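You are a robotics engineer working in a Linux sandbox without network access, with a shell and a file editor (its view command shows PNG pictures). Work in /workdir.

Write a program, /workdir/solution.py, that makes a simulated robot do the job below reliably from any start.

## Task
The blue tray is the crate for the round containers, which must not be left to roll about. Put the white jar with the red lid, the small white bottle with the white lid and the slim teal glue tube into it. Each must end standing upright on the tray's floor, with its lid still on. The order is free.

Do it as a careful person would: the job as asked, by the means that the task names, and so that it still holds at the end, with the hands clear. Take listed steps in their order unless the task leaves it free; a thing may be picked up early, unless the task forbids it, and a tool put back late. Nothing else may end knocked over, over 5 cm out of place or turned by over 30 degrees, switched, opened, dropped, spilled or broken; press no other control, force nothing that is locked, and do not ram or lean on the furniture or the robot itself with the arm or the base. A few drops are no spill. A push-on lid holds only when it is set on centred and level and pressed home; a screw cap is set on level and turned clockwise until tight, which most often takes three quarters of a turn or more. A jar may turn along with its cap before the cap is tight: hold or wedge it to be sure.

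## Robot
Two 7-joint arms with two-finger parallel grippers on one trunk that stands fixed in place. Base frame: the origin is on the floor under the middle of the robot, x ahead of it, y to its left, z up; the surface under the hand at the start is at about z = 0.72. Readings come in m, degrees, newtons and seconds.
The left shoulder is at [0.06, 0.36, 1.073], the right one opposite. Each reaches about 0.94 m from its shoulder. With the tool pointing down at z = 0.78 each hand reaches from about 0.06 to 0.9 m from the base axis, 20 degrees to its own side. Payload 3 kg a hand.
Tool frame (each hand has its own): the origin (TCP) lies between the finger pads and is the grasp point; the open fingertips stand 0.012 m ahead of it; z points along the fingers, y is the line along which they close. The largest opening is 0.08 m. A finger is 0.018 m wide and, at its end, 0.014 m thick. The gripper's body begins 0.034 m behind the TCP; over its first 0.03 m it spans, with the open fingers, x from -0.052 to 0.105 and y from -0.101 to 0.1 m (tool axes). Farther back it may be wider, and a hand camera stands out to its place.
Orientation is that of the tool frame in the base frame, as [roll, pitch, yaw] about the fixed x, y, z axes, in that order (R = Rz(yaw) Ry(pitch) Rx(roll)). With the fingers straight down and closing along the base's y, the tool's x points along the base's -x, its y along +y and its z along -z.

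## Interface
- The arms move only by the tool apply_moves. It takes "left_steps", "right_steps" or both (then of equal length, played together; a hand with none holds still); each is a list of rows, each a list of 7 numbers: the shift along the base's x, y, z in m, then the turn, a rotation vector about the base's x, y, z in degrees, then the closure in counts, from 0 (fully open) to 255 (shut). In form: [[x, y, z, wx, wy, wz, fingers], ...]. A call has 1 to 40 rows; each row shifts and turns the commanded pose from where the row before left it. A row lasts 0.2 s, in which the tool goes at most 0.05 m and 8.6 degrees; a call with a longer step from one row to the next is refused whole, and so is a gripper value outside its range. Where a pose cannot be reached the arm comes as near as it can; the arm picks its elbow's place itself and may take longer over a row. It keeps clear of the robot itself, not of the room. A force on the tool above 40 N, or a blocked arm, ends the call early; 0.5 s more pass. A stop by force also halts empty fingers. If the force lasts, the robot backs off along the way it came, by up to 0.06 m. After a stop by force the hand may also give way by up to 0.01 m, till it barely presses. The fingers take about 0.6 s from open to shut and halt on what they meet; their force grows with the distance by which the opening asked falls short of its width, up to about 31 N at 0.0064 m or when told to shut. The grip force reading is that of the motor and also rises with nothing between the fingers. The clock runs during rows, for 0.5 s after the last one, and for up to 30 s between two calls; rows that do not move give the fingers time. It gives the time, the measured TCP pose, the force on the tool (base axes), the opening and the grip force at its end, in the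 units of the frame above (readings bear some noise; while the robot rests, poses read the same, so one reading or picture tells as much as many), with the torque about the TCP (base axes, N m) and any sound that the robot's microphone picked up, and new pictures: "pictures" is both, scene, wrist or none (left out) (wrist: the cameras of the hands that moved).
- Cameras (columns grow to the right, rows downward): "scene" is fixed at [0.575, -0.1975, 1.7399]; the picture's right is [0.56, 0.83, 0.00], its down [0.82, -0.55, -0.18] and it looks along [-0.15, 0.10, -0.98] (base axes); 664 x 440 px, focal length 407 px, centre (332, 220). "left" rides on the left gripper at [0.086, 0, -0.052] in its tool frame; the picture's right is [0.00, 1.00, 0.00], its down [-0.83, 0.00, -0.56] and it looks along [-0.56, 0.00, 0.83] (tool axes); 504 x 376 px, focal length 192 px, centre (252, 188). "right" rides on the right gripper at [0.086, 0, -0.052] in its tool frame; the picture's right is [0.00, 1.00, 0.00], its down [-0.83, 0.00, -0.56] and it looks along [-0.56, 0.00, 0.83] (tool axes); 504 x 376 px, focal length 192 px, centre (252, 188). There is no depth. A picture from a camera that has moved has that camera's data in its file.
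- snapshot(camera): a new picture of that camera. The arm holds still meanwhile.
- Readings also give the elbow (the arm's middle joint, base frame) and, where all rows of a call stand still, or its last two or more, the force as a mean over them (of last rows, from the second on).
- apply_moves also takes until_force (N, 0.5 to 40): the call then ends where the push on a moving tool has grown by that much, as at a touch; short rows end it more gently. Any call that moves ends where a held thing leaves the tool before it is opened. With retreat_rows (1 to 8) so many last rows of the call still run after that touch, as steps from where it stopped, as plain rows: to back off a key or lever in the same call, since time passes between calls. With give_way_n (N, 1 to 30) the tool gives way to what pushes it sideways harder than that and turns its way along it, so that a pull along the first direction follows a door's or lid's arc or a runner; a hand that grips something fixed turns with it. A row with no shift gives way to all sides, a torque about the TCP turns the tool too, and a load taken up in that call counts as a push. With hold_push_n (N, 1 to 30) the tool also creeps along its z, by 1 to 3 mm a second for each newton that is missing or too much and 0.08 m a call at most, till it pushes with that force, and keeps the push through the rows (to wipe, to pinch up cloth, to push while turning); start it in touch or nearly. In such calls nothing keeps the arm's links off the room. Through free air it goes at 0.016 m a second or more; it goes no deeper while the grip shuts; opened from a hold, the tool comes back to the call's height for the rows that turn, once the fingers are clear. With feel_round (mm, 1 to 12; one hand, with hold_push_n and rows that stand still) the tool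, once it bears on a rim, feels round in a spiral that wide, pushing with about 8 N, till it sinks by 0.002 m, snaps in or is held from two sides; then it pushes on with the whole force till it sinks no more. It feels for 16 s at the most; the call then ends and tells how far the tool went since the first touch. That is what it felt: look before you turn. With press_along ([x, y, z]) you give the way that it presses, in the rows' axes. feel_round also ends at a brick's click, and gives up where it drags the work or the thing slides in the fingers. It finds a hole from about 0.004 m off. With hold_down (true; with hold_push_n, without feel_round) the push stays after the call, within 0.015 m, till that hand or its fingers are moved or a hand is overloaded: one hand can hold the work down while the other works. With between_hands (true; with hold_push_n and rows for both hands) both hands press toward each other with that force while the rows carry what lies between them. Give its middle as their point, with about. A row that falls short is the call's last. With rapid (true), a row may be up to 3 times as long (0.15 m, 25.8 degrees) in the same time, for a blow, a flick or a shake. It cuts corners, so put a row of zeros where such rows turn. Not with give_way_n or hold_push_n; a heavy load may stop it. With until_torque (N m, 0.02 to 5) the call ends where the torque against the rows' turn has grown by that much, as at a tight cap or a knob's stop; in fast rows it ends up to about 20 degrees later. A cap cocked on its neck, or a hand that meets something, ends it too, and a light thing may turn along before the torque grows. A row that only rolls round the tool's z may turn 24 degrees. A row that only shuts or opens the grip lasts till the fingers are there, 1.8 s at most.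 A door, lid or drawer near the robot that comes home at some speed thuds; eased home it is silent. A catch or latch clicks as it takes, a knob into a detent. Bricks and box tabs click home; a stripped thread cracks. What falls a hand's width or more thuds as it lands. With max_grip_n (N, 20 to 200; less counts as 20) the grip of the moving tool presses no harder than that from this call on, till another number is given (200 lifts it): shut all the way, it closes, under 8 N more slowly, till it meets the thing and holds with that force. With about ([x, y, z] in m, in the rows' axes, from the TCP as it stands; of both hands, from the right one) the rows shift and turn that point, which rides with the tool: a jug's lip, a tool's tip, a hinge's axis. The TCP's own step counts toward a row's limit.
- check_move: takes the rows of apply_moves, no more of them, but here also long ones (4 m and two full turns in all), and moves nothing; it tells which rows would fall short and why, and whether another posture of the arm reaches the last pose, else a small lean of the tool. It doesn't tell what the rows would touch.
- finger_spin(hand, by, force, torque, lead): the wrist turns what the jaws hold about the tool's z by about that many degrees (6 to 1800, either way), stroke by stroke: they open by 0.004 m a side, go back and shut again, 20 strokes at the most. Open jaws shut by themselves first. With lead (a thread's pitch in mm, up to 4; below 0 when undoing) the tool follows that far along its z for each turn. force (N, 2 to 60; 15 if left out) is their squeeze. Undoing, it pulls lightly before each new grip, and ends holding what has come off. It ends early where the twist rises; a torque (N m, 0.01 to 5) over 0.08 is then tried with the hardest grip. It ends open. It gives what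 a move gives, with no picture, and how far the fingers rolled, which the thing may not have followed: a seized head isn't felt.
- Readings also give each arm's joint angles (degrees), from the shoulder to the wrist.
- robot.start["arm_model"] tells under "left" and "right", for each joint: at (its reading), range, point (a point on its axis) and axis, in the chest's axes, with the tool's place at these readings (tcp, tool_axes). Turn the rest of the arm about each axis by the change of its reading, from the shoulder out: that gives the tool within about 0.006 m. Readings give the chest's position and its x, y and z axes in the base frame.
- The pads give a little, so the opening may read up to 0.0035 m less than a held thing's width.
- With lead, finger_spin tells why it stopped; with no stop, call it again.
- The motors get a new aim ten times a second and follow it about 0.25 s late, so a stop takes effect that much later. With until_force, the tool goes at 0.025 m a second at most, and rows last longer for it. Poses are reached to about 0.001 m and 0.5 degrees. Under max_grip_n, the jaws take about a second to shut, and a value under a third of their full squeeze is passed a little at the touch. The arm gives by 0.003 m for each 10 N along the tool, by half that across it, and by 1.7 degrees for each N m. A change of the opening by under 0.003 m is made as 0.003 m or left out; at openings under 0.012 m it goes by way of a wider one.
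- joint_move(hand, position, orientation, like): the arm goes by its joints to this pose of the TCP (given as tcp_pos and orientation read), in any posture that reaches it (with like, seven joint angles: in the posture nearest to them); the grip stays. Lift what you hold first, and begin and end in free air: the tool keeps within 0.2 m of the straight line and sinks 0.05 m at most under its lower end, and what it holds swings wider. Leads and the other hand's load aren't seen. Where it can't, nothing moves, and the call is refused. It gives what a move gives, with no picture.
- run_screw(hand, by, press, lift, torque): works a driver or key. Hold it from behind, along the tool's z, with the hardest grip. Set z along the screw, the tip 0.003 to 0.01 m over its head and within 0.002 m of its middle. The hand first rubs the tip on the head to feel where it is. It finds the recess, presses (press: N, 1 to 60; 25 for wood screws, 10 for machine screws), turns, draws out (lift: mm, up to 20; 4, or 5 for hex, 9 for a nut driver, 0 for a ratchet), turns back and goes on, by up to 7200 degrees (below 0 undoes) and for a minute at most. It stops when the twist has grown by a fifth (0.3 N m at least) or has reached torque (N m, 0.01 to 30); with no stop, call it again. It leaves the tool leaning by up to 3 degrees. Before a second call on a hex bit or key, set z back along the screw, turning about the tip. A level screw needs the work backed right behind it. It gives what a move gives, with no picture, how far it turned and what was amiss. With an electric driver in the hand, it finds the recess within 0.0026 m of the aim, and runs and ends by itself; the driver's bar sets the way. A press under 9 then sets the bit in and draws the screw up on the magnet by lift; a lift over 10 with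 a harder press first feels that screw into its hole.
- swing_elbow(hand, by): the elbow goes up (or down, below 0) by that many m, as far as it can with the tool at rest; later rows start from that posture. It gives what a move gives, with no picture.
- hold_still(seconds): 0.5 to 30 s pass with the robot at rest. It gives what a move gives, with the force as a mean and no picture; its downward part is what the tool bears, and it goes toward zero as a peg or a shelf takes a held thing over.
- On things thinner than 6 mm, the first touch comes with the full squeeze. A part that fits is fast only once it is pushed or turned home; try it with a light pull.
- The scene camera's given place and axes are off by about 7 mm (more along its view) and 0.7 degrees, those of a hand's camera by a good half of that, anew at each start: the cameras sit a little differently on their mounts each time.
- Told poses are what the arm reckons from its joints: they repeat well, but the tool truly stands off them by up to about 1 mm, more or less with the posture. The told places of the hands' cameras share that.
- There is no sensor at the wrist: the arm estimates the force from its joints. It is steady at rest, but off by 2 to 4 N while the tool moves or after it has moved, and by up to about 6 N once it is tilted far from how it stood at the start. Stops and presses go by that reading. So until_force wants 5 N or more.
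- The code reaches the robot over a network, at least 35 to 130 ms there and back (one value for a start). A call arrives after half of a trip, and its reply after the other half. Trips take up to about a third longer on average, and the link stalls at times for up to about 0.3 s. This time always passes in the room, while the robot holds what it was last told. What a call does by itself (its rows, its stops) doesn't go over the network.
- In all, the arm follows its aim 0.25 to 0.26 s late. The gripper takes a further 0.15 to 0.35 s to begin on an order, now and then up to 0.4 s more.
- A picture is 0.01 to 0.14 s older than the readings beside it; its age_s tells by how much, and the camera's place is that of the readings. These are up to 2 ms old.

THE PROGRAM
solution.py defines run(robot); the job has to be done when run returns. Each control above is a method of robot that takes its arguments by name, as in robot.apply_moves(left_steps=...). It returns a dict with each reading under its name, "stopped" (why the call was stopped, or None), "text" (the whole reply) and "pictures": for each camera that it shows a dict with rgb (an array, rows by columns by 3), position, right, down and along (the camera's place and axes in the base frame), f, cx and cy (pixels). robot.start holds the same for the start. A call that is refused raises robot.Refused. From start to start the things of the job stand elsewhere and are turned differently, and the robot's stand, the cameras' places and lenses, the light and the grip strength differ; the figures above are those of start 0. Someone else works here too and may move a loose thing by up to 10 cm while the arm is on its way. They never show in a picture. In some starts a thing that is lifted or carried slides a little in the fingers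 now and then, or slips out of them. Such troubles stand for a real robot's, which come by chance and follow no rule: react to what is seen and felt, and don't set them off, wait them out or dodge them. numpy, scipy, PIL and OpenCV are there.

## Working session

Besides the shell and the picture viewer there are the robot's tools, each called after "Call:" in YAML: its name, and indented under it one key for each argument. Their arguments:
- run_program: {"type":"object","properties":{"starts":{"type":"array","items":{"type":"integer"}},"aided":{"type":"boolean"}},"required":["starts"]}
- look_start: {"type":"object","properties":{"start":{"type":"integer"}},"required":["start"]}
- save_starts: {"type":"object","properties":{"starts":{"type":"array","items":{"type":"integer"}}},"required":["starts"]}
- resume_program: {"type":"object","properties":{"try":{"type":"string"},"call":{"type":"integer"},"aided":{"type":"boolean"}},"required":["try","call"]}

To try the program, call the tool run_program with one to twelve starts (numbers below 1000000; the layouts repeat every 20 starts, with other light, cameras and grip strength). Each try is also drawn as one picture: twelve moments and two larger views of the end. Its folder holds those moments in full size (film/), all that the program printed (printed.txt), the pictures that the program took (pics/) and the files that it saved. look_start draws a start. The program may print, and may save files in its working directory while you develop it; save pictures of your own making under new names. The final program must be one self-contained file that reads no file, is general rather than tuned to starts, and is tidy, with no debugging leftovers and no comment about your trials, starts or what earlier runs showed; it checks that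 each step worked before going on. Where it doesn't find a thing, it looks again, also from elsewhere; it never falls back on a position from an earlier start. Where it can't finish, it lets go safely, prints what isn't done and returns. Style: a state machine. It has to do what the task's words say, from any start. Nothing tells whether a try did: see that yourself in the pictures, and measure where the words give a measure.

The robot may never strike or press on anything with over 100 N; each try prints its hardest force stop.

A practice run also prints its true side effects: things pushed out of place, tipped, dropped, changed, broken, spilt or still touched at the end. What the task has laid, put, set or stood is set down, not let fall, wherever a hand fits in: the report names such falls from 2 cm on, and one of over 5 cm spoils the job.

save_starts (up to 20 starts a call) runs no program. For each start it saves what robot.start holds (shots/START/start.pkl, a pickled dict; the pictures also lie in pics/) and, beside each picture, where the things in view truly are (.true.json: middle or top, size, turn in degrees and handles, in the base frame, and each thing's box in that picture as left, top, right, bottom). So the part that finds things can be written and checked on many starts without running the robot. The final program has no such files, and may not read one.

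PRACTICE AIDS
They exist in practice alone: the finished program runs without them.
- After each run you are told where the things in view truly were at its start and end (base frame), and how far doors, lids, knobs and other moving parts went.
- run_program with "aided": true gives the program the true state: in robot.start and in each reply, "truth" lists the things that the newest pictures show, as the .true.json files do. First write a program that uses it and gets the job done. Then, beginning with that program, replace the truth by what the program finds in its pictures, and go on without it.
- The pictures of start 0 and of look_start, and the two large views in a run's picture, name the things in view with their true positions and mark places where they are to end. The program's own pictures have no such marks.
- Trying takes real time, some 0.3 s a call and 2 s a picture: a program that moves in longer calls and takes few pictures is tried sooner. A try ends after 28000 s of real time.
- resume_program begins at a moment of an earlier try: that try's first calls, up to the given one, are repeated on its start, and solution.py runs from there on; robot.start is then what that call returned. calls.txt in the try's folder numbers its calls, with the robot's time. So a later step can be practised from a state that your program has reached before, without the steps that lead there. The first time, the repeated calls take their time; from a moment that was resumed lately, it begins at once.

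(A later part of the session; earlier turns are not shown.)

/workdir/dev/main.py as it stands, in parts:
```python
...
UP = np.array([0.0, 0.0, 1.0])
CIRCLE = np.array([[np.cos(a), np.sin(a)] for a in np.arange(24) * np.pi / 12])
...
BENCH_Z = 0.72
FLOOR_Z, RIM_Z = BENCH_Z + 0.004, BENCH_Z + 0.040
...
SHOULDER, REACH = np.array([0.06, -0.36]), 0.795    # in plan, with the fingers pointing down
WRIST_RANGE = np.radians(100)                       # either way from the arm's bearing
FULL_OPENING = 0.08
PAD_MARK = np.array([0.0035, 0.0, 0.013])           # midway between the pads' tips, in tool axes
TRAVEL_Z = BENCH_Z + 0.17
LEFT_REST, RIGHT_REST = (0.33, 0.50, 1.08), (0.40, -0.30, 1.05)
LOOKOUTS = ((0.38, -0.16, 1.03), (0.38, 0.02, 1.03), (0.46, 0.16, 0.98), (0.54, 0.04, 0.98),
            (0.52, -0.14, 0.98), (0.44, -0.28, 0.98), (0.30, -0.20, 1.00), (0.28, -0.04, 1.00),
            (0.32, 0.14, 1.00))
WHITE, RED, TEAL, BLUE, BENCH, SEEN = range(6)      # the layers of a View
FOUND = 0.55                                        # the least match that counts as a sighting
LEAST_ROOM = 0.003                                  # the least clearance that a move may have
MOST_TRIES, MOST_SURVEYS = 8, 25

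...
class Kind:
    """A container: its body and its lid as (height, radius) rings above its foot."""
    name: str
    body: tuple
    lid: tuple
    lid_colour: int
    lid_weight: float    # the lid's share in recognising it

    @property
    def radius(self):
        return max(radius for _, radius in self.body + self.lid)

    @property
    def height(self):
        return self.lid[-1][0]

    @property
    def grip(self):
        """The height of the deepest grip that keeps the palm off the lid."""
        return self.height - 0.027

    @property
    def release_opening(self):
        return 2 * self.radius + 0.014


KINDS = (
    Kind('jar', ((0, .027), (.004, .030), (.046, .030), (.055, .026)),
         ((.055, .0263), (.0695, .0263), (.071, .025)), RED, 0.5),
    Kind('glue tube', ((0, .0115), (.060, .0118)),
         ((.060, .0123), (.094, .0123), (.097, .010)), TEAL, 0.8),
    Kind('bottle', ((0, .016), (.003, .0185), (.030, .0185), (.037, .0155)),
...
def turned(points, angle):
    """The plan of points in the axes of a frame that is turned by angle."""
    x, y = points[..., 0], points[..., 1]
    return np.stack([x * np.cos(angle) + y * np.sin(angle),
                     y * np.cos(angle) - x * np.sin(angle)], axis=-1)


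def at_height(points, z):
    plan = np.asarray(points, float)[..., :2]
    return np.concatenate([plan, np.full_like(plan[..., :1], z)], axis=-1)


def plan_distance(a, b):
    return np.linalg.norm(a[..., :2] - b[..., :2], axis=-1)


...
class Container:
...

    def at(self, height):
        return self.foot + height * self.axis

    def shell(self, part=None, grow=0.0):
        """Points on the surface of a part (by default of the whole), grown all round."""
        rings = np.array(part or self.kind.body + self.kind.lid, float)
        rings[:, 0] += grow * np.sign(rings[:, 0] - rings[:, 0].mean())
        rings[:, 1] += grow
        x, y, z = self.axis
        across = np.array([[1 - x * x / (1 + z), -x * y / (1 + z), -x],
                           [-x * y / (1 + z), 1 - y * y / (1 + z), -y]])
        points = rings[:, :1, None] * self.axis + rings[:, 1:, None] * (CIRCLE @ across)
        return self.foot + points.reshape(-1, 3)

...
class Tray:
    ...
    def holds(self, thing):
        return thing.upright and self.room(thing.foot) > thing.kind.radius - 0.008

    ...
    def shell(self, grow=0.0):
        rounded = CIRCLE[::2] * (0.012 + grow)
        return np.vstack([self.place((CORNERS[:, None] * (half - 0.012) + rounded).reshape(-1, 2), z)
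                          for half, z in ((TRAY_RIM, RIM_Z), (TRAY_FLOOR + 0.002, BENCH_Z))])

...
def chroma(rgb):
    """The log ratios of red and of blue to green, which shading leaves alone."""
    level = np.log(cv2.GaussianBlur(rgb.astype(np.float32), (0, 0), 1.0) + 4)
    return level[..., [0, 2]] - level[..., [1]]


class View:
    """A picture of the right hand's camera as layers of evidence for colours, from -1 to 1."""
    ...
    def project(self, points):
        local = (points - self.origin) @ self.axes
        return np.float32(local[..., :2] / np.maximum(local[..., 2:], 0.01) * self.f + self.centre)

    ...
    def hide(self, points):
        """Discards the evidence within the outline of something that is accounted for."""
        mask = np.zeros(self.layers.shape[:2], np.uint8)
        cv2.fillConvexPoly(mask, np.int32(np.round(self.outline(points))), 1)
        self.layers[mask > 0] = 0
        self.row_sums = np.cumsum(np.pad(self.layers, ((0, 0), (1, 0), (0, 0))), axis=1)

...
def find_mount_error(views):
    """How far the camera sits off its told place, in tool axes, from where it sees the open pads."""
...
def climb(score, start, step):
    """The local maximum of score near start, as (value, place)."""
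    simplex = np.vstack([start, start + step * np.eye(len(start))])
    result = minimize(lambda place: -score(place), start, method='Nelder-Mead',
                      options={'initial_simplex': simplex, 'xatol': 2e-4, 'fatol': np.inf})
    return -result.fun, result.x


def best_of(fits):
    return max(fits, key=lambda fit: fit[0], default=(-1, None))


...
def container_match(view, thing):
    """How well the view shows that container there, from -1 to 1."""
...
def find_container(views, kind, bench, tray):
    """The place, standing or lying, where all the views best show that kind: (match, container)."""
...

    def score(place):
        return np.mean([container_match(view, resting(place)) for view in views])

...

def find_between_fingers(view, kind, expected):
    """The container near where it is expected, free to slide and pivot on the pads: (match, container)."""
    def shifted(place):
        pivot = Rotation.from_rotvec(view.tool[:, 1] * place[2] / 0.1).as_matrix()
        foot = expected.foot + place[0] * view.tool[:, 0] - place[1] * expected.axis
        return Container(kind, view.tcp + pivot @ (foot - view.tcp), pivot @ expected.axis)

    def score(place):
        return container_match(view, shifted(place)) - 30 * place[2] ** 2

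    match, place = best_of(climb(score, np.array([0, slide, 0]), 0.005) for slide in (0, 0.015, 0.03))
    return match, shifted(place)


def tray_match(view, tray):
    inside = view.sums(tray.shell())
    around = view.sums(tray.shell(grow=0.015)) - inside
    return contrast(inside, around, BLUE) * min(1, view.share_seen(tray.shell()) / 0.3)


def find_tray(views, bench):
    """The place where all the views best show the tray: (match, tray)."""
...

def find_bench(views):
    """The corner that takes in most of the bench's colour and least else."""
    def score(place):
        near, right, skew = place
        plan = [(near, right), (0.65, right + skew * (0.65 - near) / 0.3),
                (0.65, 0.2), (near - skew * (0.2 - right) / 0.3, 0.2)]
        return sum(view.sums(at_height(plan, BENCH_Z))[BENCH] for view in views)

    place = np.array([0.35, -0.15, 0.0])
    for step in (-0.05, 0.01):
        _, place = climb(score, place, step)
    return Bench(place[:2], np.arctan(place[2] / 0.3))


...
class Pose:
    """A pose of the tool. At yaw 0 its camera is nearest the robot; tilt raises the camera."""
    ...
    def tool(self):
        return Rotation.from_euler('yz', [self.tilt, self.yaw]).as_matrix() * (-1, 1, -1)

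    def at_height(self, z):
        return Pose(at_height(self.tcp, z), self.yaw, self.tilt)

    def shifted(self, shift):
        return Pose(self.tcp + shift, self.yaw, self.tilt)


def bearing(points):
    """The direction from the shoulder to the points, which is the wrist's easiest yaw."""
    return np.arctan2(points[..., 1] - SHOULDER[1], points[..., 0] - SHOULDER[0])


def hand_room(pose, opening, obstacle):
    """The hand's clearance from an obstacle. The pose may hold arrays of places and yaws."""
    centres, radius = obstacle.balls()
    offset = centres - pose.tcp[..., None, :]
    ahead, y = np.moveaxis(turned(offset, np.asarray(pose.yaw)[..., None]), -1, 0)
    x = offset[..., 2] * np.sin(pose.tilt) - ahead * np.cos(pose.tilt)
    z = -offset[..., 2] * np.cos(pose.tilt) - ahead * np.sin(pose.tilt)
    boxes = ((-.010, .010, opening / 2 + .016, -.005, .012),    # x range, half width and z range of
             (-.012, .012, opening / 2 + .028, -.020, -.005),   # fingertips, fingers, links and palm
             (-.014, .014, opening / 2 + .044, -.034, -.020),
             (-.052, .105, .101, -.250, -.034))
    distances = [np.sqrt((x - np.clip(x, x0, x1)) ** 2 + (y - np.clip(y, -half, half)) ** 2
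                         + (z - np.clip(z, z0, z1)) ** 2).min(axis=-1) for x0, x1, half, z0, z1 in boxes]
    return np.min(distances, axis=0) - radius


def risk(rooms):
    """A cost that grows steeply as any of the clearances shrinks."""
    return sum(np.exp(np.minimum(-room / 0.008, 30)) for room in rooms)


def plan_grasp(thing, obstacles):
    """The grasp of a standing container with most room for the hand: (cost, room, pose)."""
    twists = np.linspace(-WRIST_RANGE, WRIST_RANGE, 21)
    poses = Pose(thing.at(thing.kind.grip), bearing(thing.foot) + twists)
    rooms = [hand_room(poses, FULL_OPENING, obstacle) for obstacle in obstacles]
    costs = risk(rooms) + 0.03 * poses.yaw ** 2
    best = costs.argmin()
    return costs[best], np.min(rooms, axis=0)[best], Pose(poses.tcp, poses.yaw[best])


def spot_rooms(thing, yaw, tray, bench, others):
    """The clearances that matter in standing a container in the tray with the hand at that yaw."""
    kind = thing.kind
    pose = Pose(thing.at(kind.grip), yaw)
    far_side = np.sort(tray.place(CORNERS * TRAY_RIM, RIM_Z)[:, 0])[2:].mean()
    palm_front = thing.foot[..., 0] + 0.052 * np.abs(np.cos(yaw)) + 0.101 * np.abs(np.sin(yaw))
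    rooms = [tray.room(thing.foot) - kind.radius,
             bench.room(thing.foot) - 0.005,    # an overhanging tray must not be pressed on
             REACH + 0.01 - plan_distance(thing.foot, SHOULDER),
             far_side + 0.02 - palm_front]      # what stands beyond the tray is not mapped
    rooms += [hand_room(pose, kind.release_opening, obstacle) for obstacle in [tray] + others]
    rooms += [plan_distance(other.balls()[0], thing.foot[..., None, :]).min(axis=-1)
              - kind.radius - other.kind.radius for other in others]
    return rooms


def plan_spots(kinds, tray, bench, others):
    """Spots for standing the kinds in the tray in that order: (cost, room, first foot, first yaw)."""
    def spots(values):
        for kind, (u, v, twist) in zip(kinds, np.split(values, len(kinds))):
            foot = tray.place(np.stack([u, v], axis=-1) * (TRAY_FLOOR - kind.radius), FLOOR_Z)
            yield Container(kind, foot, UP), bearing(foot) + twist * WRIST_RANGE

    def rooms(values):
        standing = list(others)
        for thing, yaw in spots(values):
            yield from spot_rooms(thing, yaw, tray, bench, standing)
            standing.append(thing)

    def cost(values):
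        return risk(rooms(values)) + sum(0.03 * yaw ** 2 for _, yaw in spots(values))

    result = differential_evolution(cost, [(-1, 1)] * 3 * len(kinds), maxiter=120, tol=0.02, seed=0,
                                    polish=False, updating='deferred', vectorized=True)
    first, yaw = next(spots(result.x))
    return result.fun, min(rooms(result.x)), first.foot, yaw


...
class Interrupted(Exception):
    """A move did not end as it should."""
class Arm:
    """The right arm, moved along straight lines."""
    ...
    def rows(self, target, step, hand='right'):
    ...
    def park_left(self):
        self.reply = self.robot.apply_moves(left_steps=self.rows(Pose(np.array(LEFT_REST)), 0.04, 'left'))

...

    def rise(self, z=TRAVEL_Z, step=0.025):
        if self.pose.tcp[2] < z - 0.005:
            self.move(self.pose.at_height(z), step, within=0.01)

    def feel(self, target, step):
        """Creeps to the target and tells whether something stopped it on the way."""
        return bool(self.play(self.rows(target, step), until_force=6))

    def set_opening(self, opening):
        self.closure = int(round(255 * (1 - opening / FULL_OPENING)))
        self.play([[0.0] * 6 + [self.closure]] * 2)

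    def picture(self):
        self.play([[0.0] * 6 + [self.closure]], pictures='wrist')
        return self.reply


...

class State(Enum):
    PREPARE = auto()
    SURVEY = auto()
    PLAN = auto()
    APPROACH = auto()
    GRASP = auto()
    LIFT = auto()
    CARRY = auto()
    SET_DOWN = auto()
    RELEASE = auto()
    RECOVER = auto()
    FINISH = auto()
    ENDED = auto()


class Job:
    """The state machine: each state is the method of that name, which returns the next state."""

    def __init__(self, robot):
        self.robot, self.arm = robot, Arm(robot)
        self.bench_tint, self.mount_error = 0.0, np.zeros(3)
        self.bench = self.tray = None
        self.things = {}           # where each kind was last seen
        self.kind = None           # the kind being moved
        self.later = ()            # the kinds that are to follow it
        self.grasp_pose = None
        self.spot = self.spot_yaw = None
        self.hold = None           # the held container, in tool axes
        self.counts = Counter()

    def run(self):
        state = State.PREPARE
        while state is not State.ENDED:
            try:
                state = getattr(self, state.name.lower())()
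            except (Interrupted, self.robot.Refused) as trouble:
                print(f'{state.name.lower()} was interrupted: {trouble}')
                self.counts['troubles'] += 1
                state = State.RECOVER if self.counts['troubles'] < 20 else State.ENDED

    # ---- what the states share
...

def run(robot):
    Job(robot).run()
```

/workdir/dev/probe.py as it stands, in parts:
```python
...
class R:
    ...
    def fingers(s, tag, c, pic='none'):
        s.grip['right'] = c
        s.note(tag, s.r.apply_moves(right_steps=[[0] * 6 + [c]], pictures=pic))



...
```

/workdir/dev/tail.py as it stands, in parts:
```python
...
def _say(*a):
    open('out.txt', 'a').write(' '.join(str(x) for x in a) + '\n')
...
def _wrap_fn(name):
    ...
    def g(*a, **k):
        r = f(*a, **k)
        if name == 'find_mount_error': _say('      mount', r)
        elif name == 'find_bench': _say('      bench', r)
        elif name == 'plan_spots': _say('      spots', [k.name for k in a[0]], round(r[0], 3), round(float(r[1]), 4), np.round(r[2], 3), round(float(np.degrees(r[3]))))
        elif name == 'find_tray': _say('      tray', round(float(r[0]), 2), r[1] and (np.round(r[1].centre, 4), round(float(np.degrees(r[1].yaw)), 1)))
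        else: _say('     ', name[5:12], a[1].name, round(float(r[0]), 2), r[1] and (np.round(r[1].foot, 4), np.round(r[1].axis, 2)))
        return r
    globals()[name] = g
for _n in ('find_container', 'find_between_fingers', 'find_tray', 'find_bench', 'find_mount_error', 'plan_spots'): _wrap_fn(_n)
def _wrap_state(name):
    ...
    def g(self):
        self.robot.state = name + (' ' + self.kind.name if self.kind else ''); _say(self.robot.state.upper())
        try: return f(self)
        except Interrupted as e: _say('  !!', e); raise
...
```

View /workdir/dev/a.png

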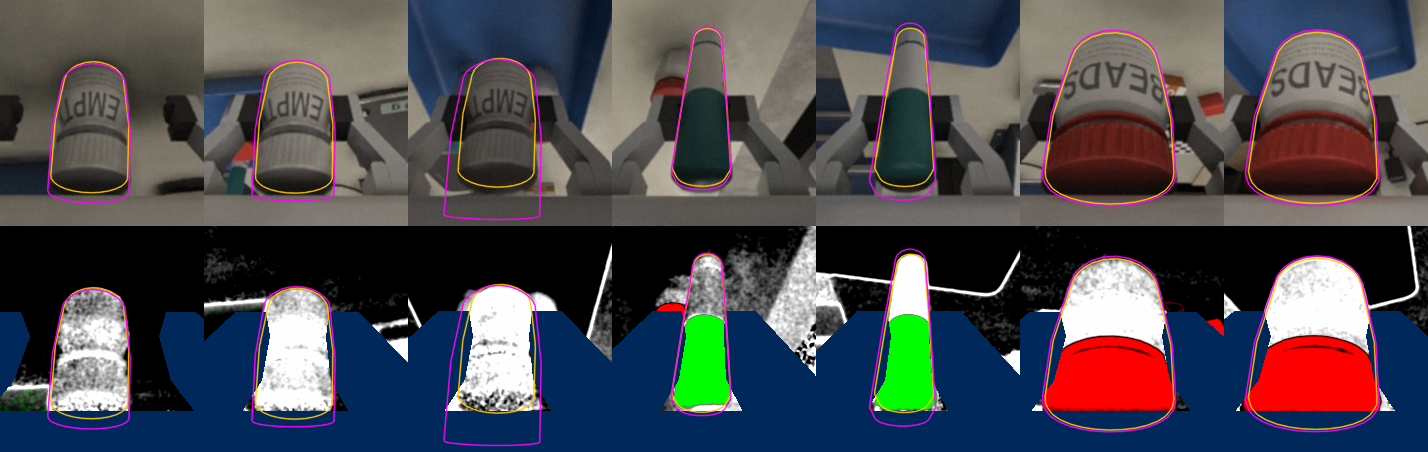

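```bash
cd /workdir; python3 - <<'E'
s=open('dev/main.py').read()
def between(a,b,new):
    global s
    i=s.index(a); j=s.index(b,i); s=s[:i]+new+s[j:]
def rep(a,b):
    global s
    assert s.count(a)==1,(a,s.count(a)); s=s.replace(a,b)

rep('''    @property
    def release_opening(self):
        return 2 * self.radius + 0.014
''','''    @property
    def narrow_opening(self):
        return 2 * self.radius + 0.014

    @property
    def lean(self):
        """How far the hand leans in taking it from the side, so that it can be stood on its foot."""
        return np.radians(30 if self.height < 0.06 else 20)
''')
rep('''    def at(self, height):
        return self.foot + height * self.axis
''','''    @property
    def bottom(self):
        return self.shell()[:, 2].min()

    @property
    def grip_point(self):
        return self.at(self.kind.grip) if self.upright else self.at(0.58 * self.kind.height) + 0.005 * UP

    def at(self, height):
        return self.foot + height * self.axis

    def moved(self, shift, turn=np.eye(3)):
        return Container(self.kind, turn @ self.foot + shift, turn @ self.axis)
''')
rep('''        return thing.upright and self.room(thing.foot) > thing.kind.radius - 0.008''','''        return thing.upright and self.room(thing.foot) > 0''')
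rep('''        x, y, z = self.axis
        across''','''        x, y, z = self.axis * np.copysign(1, self.axis[2])
        across''')
between('def find_between_fingers','def tray_match','''def find_slide(view, thing):
    """How far the held container has slid down from where it was gripped: (match, distance)."""
    return best_of((container_match(view, thing.moved(-slide * UP)), slide)
                   for slide in np.arange(-0.004, 0.045, 0.001))


''')
rep('''             (-.052, .105, .101, -.250, -.034))''','''             (-.052, .105, .101, -.350, -.034))''')
between('def plan_grasp','def spot_rooms','''def plan_grasp(thing, obstacles):
    """The grasp of a standing container with most room for the hand: (cost, room, pose)."""
    poses = Pose(thing.grip_point, bearing(thing.foot) + np.linspace(-WRIST_RANGE, WRIST_RANGE, 21))
    rooms = [hand_room(poses, FULL_OPENING, obstacle) for obstacle in obstacles]
    costs = risk(rooms) + 0.03 * poses.yaw ** 2
    best = costs.argmin()
    return costs[best], np.min(rooms, axis=0)[best], Pose(poses.tcp, poses.yaw[best])


def fallen_moves(thing, obstacles):
    """Ways to deal with a lying container, best first, as (grasp, opening, yaw and tilt at release).

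    The first stands it up at once. The others lay it down where that can be done next.
    """
    lean, easiest = thing.kind.lean, bearing(thing.middle)
    heading = np.arctan2(thing.axis[1], thing.axis[0])
    for yaw, tilt, release in ((heading + np.pi, -lean, (RIGHTING_YAW, np.pi / 2 - lean)),
                               (heading + np.pi, 0.0, (RIGHTING_YAW, 0.0)),
                               (heading, 0.0, (RIGHTING_YAW + np.pi, 0.0))):
        twist = (yaw - easiest + np.pi) % (2 * np.pi) - np.pi
        grasp = Pose(thing.grip_point, easiest + twist, tilt)
        for opening in (min(FULL_OPENING, 2 * thing.kind.radius + 0.03), thing.kind.narrow_opening):
            if abs(twist) < WRIST_RANGE + 0.2 and min(hand_room(grasp, opening, each) for each in obstacles) > 0:
                yield grasp, opening, release
                break


def bench_spots(kind, bench, obstacles, views):
    """Bare places on the bench with room to stand that kind up, best first."""
    grid = np.dstack(np.meshgrid(np.arange(0.08, 0.32, 0.03), np.arange(0.08, 0.45, 0.03))).reshape(-1, 2)
    spots = at_height(turned(grid, -bench.yaw) + bench.corner, BENCH_Z)
    rooms = [hand_room(Pose(spots + kind.radius * UP, RIGHTING_YAW, tilt), FULL_OPENING, obstacle) - 0.01
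             for tilt in (-kind.lean, np.pi / 2 - kind.lean) for obstacle in obstacles]
    sums = np.array([sum(view.sums(spot + at_height(0.11 * CIRCLE, 0)) for view in views) for spot in spots])
    costs = risk(rooms) - sums[:, BENCH] / (sums[:, SEEN] + 100)
    return [spots[i] for i in np.argsort(costs) if np.min(rooms, axis=0)[i] > 0]


''')
rep("hand_room(pose, kind.release_opening, obstacle)","hand_room(pose, kind.narrow_opening, obstacle)")
rep("(cost, room, first foot, first yaw)","(cost, room, the first spot)")
rep("return result.fun, min(rooms(result.x)), first.foot, yaw","return result.fun, min(rooms(result.x)), Pose(first.foot, yaw)")
rep("FULL_OPENING = 0.08\n","RIGHTING_YAW = np.radians(-70)                      # a yaw at which the hand can tilt far both ways\nFULL_OPENING = 0.08\n")
rep('''    def rise(self, z=TRAVEL_Z''','''    def reaches(self, target):
        return 'fall short' not in self.robot.check_move(right_steps=self.rows(target, 0.1))['text']

    def rise(self, z=TRAVEL_Z''')
between('class State(Enum)','def run(robot)','''class State(Enum):
    PREPARE = auto()
    SURVEY = auto()
    PLAN = auto()
    APPROACH = auto()
    GRASP = auto()
    LIFT = auto()
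    CARRY = auto()
    SET_DOWN = auto()
    RELEASE = auto()
    RECOVER = auto()
    PUT_BACK = auto()
    FINISH = auto()
    ENDED = auto()


@dataclass
class Move:
    """One container's way from where it is to a spot."""
    kind: Kind
    grasp: Pose
    opening: float
    spot: Pose           # the point that is to bear it, and the tool's yaw and tilt there
    later: tuple = ()    # the kinds that still need room in the tray after it


class Job:
    """The state machine: each state is the method of that name, which returns the next state."""

    def __init__(self, robot):
        self.robot, self.arm = robot, Arm(robot)
        self.bench_tint, self.mount_error = 0.0, np.zeros(3)
        self.bench, self.tray, self.bench_views = None, None, []
        self.things = {}    # where the latest survey saw each kind
        self.move = None
        self.hold = None    # the held container as it was gripped, in tool axes
        self.slide = 0.0    # how far it has slid down since
        self.tries, self.misses = Counter(), Counter()
        self.surveys = self.troubles = 0

    def run(self):
        state = State.PREPARE
        while state is not State.ENDED and self.troubles < 2 * MOST_TROUBLES:
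            try:
                state = getattr(self, state.name.lower())()
            except (Interrupted, self.robot.Refused) as trouble:
                print(f'{state.name.lower()} was interrupted: {trouble}')
                self.troubles += 1
                state = State.RECOVER
        for kind in self.waiting():
            print(f'Not done: the {kind.name} was not seen standing in the tray.')
        if not self.waiting():
            print('Done: all three containers stand in the tray.')

    # ---- what the states share

    def look(self, pose=None):
        if pose:
            self.arm.move(pose, within=0.02)
        return View(self.arm.picture(), self.bench_tint, self.mount_error)

    def others(self, *kinds):
        return [thing for kind, thing in self.things.items() if kind not in kinds]

    def waiting(self):
        return [kind for kind in KINDS if kind not in self.things or not self.tray.holds(self.things[kind])]

    def identify(self, views, matches):
        """Notes each container that the views show better than its entry in matches."""
        for kind in KINDS:
            if self.hold and kind is self.hold.kind:
                continue
            match, thing = find_container(views, kind, self.bench, self.tray)
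            if match > matches.get(kind, FOUND):
                matches[kind], self.things[kind] = match, thing
            if kind in matches:
                for view in views:
                    view.hide(self.things[kind].shell(grow=0.002))
        return matches

    def held(self, pose=None):
        """The held container with the tool at that pose, or where it is."""
        pose = pose or self.arm.pose
        return self.hold.moved(pose.tcp - self.slide * UP, pose.tool)

    def gripping(self):
        return self.hold is not None and self.arm.gap > self.hold.kind.radius

    def check_hold(self, pose=None):
        """Measures how far the container has slid in the fingers, and gives the view of the rest."""
        view = self.look(pose)
        if not self.gripping():
            raise Interrupted(f'the {self.hold.kind.name} has left the fingers')
        match, slide = find_slide(view, self.hold.moved(view.tcp, view.tool))
        if match > FOUND / 2:
            self.slide = slide
        view.hide(self.held().shell(grow=0.003))
        return view

    def over_spot(self, z):
        """The pose that has the held container over its spot with its lowest point at z."""
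        spot = self.move.spot
        thing = self.held(spot)
        return spot.shifted(at_height(spot.tcp - thing.middle, z - thing.bottom))

    def carrying_height(self):
        """A height for the held container that clears the rim and all that stands near its way."""
        move = self.move
        way = np.linspace(self.held().middle, move.spot.tcp, 50)
        swept = 0.4 if move.spot.tilt else move.kind.radius + 0.045
        tops = [other.shell()[:, 2].max() for other in self.others(move.kind)
                if plan_distance(way, other.middle).min() < swept + other.kind.radius]
        return max([RIM_Z] + tops) + 0.035

    def spot_as_planned(self, view):
        """Whether the view from over the spot shows the tray unmoved and nothing on the spot."""
        for other in self.others(self.move.kind):
            view.hide(other.shell(grow=0.004))
        start = at_height(self.tray.centre, self.tray.yaw * 0.1)
        match, _ = climb(lambda place: tray_match(view, Tray(place[:2], place[2] / 0.1)), start, 0.01)
        unmoved = tray_match(view, self.tray) > max(FOUND, match - 0.2)
        floor = view.sums(self.move.spot.tcp + at_height(CIRCLE * (self.move.kind.radius + 0.004), 0))
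        return unmoved and floor[BLUE] >= 0.6 * floor[SEEN]

    def plan_fallen(self, kind):
        """A move that brings a lying container nearer to standing, if there is one."""
        obstacles = self.others(kind) + [self.tray]
        ways = [way for way in fallen_moves(self.things[kind], obstacles) if self.arm.reaches(way[0])]
        if ways:
            grasp, opening, release = ways[self.misses[kind] % len(ways)]
            for point in bench_spots(kind, self.bench, obstacles, self.bench_views)[:15]:
                if self.arm.reaches(Pose(point + 0.03 * UP, *release)):
                    return Move(kind, grasp, opening, Pose(point, *release))
        return None

    def plan_standing(self, kinds):
        """The first move of the order and the spots that leave the hand most room, if there is one."""
        staying, plans = self.others(*kinds), []
        for order in itertools.permutations(kinds):
            grasps = [plan_grasp(self.things[kind], self.others(*order[:count]) + [self.tray])
                      for count, kind in enumerate(order, 1)]
            cost, room, spot = plan_spots(order, self.tray, self.bench, staying)
            if min(room, grasps[0][1]) > LEAST_ROOM:
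                move = Move(order[0], grasps[0][2], FULL_OPENING, spot, order[1:])
                plans.append((-cost - sum(grasp[0] for grasp in grasps), move))
        return best_of(plans)[1]

    # ---- the states

    def prepare(self):
        """Clears the left arm away, calibrates the hand camera and finds the bench and the tray."""
        self.arm.park_left()
        views = []
        for y in (0.08, -0.04, 0.02, -0.10):
            views.append(self.look(Pose(np.array([0.44, y, 1.0]), 0.0, np.radians(30))))
            error = find_mount_error(views) if len(views) > 1 else None
            if error is not None:
                self.mount_error = self.mount_error + error
                break
        self.bench_tint = find_bench_tint(views)
        for place in LOOKOUTS:
            view = self.look(Pose(np.array(place)))
            self.bench = self.bench or find_bench(view)
            match, tray = find_tray([view], self.bench)
            if match > FOUND:
                self.tray = tray
                return State.SURVEY
        print('The blue tray was not found.')
        return State.FINISH

    def survey(self):
        """Finds everything afresh, from pairs of views: over the tray first, then over the bench."""
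        self.surveys += 1
        self.things, self.bench_views = {}, []
        self.arm.rise(TRAVEL_Z + 0.07)
        outward = self.tray.centre - (0.04, 0) - SHOULDER
        middle = SHOULDER + outward * min(1, 0.69 / np.linalg.norm(outward))
        places = [at_height(middle + (0, side), TRAVEL_Z + 0.07) for side in (0.05, -0.05)] + list(LOOKOUTS)
        matches, best_tray, views = {}, (FOUND, None), []
        for place in places:
            views.append((self.check_hold if self.hold else self.look)(Pose(np.array(place))))
            if len(views) > 1:
                self.identify(views[-2:], matches)
                best_tray = best_of([best_tray, find_tray(views[-2:], self.bench)])
                self.tray = best_tray[1] or self.tray
            if best_tray[1] and not self.waiting():
                return State.FINISH
            if best_tray[1] and len(views) >= 4 and len(matches) + bool(self.hold) == len(KINDS):
                break
        self.bench_views = views[2:]
        return State.PLAN if best_tray[1] and self.surveys < MOST_SURVEYS else State.FINISH

    def plan(self):
        """Chooses the next move, or a new spot for the container that is already in the hand."""
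        if self.hold:
            order = (self.move.kind,) + self.move.later
            _, room, self.move.spot = plan_spots(order, self.tray, self.bench, self.others(*order))
            return State.CARRY if room > LEAST_ROOM and self.hold_is_upright() else State.PUT_BACK
        kinds = [kind for kind in self.waiting() if kind in self.things and self.tries[kind] < MOST_TRIES]
        standing = [kind for kind in kinds if self.things[kind].upright]
        moves = itertools.chain((self.plan_fallen(kind) for kind in kinds if kind not in standing),
                                (self.plan_standing(some) for count in range(len(standing), 0, -1)
                                 for some in itertools.combinations(standing, count)))
        self.move = next(filter(None, moves), None)
        if not self.move:
            return State.FINISH
        self.tries[self.move.kind] += 1
        return State.APPROACH

    def hold_is_upright(self):
        return self.held(Pose(np.zeros(3))).upright

    def approach(self):
        """Comes over the container and makes sure from two heights that all is as planned."""
        move, planned = self.move, self.things[self.move.kind]
        above = Pose(move.grasp.tcp, move.grasp.yaw)
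        views = [self.look(above.at_height(TRAVEL_Z + 0.02))]
        match, thing = find_container(views, move.kind, self.bench, self.tray)
        if match < FOUND or plan_distance(thing.middle, planned.middle) > 0.04:
            return State.SURVEY
        views.append(self.look(above.shifted(0.065 * UP)))
        if move.kind not in self.identify(views, {}):
            return State.SURVEY
        thing = self.things[move.kind]
        if plan_distance(thing.middle, planned.middle) > 0.02 or thing.axis @ planned.axis < 0.85:
            return State.PLAN
        swing = 0.0 if thing.upright else np.arcsin(np.cross(planned.axis, thing.axis)[2])
        move.grasp = Pose(thing.grip_point, move.grasp.yaw + swing, move.grasp.tilt)
        room = min(hand_room(move.grasp, move.opening, each) for each in self.others(move.kind) + [self.tray])
        return State.GRASP if room > 0 else State.PLAN

    def grasp(self):
        """Feels its way down round the container, looks once more, and shuts the fingers."""
        move, thing = self.move, self.things[self.move.kind]
        self.misses[move.kind] += 1
        self.arm.set_opening(move.opening)
        self.arm.move(move.grasp.at_height(self.arm.pose.tcp[2]), within=0.0015)
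        if self.arm.feel(move.grasp, 0.005) and self.arm.pose.tcp[2] > move.grasp.tcp[2] + 0.004:
            raise Interrupted('the hand met something on the way down')
        view = self.look()
        match, shift = climb(lambda d: container_match(view, thing.moved(at_height(d, 0))), np.zeros(2), 0.004)
        if match < 0.7 * FOUND or np.linalg.norm(shift) > 0.01:
            raise Interrupted(f'the {move.kind.name} is not between the fingers')
        thing = thing.moved(at_height(shift, 0))
        if plan_distance(thing.grip_point, view.tcp) > 0.002:
            self.arm.move(move.grasp.shifted(at_height(shift, 0)).at_height(view.tcp[2]))
        self.arm.set_opening(0)
        if abs(self.arm.gap - 2 * move.kind.radius) > 0.006:
            self.arm.set_opening(move.opening)
            raise Interrupted(f'the grip is not as wide as the {move.kind.name}')
        self.misses[move.kind] -= 1
        move.grasp = self.arm.pose
        centred = np.diag([1, 0, 1]) @ move.grasp.tool.T
        self.hold, self.slide = thing.moved(-centred @ move.grasp.tcp, centred), 0.0
        del self.things[move.kind]
        return State.LIFT

    def lift(self):
        """Lifts the container to carrying height, making up for any slide in the fingers."""
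        for _ in range(3):
            self.arm.move(self.arm.pose.shifted(UP * (self.carrying_height() - self.held().bottom)), 0.02)
            self.check_hold()
            if self.held().bottom > self.carrying_height() - 0.006:
                break
        return State.CARRY

    def carry(self):
        """Brings it over its spot, and makes sure that it is still held and the spot still free."""
        self.arm.move(self.over_spot(max(self.carrying_height(), self.held().bottom)), 0.03)
        view = self.check_hold()
        in_tray = self.tray.room(self.move.spot.tcp) > 0
        return State.SURVEY if in_tray and not self.spot_as_planned(view) else State.SET_DOWN

    def set_down(self):
        """Lowers it till it touches, which has to be at the height of what is to bear it."""
        z = self.move.spot.tcp[2]
        self.arm.move(self.over_spot(self.held().bottom), within=0.0015)
        if not (self.arm.feel(self.over_spot(z + 0.008), 0.005) or self.arm.feel(self.over_spot(z - 0.035), 0.002)):
            raise Interrupted('nothing was felt under the container')
        self.check_hold()
        if abs(self.held().bottom - z) > 0.009:
            raise Interrupted('the container touched down at the wrong height')
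        return State.RELEASE

    def release(self):
        """Opens just enough, and draws the fingers off along their length."""
        self.arm.set_opening(self.hold.kind.narrow_opening)
        self.hold = None
        self.arm.move(self.arm.pose.shifted(-0.045 * self.arm.pose.tool[:, 2]), 0.01)
        self.arm.rise()
        self.arm.set_opening(FULL_OPENING)
        return State.SURVEY

    def recover(self):
        """Gets clear after a trouble, and starts again from what is then seen."""
        if not self.gripping():
            self.hold = None
            self.arm.rise()
            self.arm.set_opening(FULL_OPENING)
        if self.troubles >= MOST_TROUBLES:
            return State.FINISH
        return State.SURVEY if self.tray else State.PREPARE

    def put_back(self):
        """Sets the held container down again where it was taken from."""
        self.arm.rise(TRAVEL_Z + 0.07)
        self.arm.move(self.move.grasp.at_height(self.arm.pose.tcp[2]))
        if not self.arm.feel(self.move.grasp.shifted(-0.01 * UP), 0.003):
            raise Interrupted('nothing was felt under the container')
        return State.RELEASE

    def finish(self):
        """Leaves the hands empty and clear of everything."""
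        if self.hold:
            return State.PUT_BACK
        self.arm.rise(TRAVEL_Z + 0.07)
        self.arm.move(Pose(np.array(RIGHT_REST)), within=0.02)
        return State.ENDED


''')
rep("MOST_TRIES, MOST_SURVEYS = 8, 25","MOST_TRIES, MOST_SURVEYS, MOST_TROUBLES = 10, 30, 15")
between('def find_bench(views)','    def score','''def find_bench_tint(views):
    """The chroma of the bench, from views of the surface under the hand."""
    grid = np.dstack(np.meshgrid(np.linspace(0.38, 0.52, 30), np.linspace(-0.18, 0.18, 60)))
    samples = [cv2.remap(chroma(view.rgb), view.project(at_height(grid, BENCH_Z)), None, cv2.INTER_LINEAR)
               for view in views]
    return np.median(samples, axis=(0, 1, 2))


def find_bench(view):
    """The corner that takes in most of the bench's colour and least else."""
''')
rep("return sum(view.sums(at_height(plan, BENCH_Z))[BENCH] for view in views)","return view.sums(at_height(plan, BENCH_Z))[BENCH]")
open('dev/main.py','w').write(s)

s=open('dev/tail.py').read()
rep("np.round(r[2], 3), round(float(np.degrees(r[3]))))","np.round(r[2].tcp, 3), round(float(np.degrees(r[2].yaw))))\n        elif name == 'find_slide': _say('      slide', a[1].kind.name, round(float(r[0]), 2), round(float(r[1]), 4))")
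rep("'find_between_fingers'","'find_slide'")
rep("self.kind.name if self.kind else ''","self.move.kind.name if self.move else ''")
rep("def run(robot):","""_sap = Job.spot_as_planned
def _spot(self, view):
    r = _sap(self, view)
    m, p = climb(lambda place: tray_match(view, Tray(place[:2], place[2] / 0.1)), at_height(self.tray.centre, self.tray.yaw * 0.1), 0.01)
    f = view.sums(self.move.spot.tcp + at_height(CIRCLE * (self.move.kind.radius + 0.004), 0))
    _say('      spotcheck', r, round(float(tray_match(view, self.tray)), 2), round(float(m), 2), np.round((p[:2] - self.tray.centre) * 1000), round(float(f[BLUE] / (f[SEEN] + 1)), 2), round(float(f[SEEN])))
    return r
Job.spot_as_planned = _spot
def run(robot):""")
open('dev/tail.py','w').write(s)
E
cat dev/main.py dev/tail.py > solution.py; python3 -c "import solution"; python3 -m pyflakes dev/main.py 2>&1 | head
```

```text
python3.13: No module named pyflakes
```

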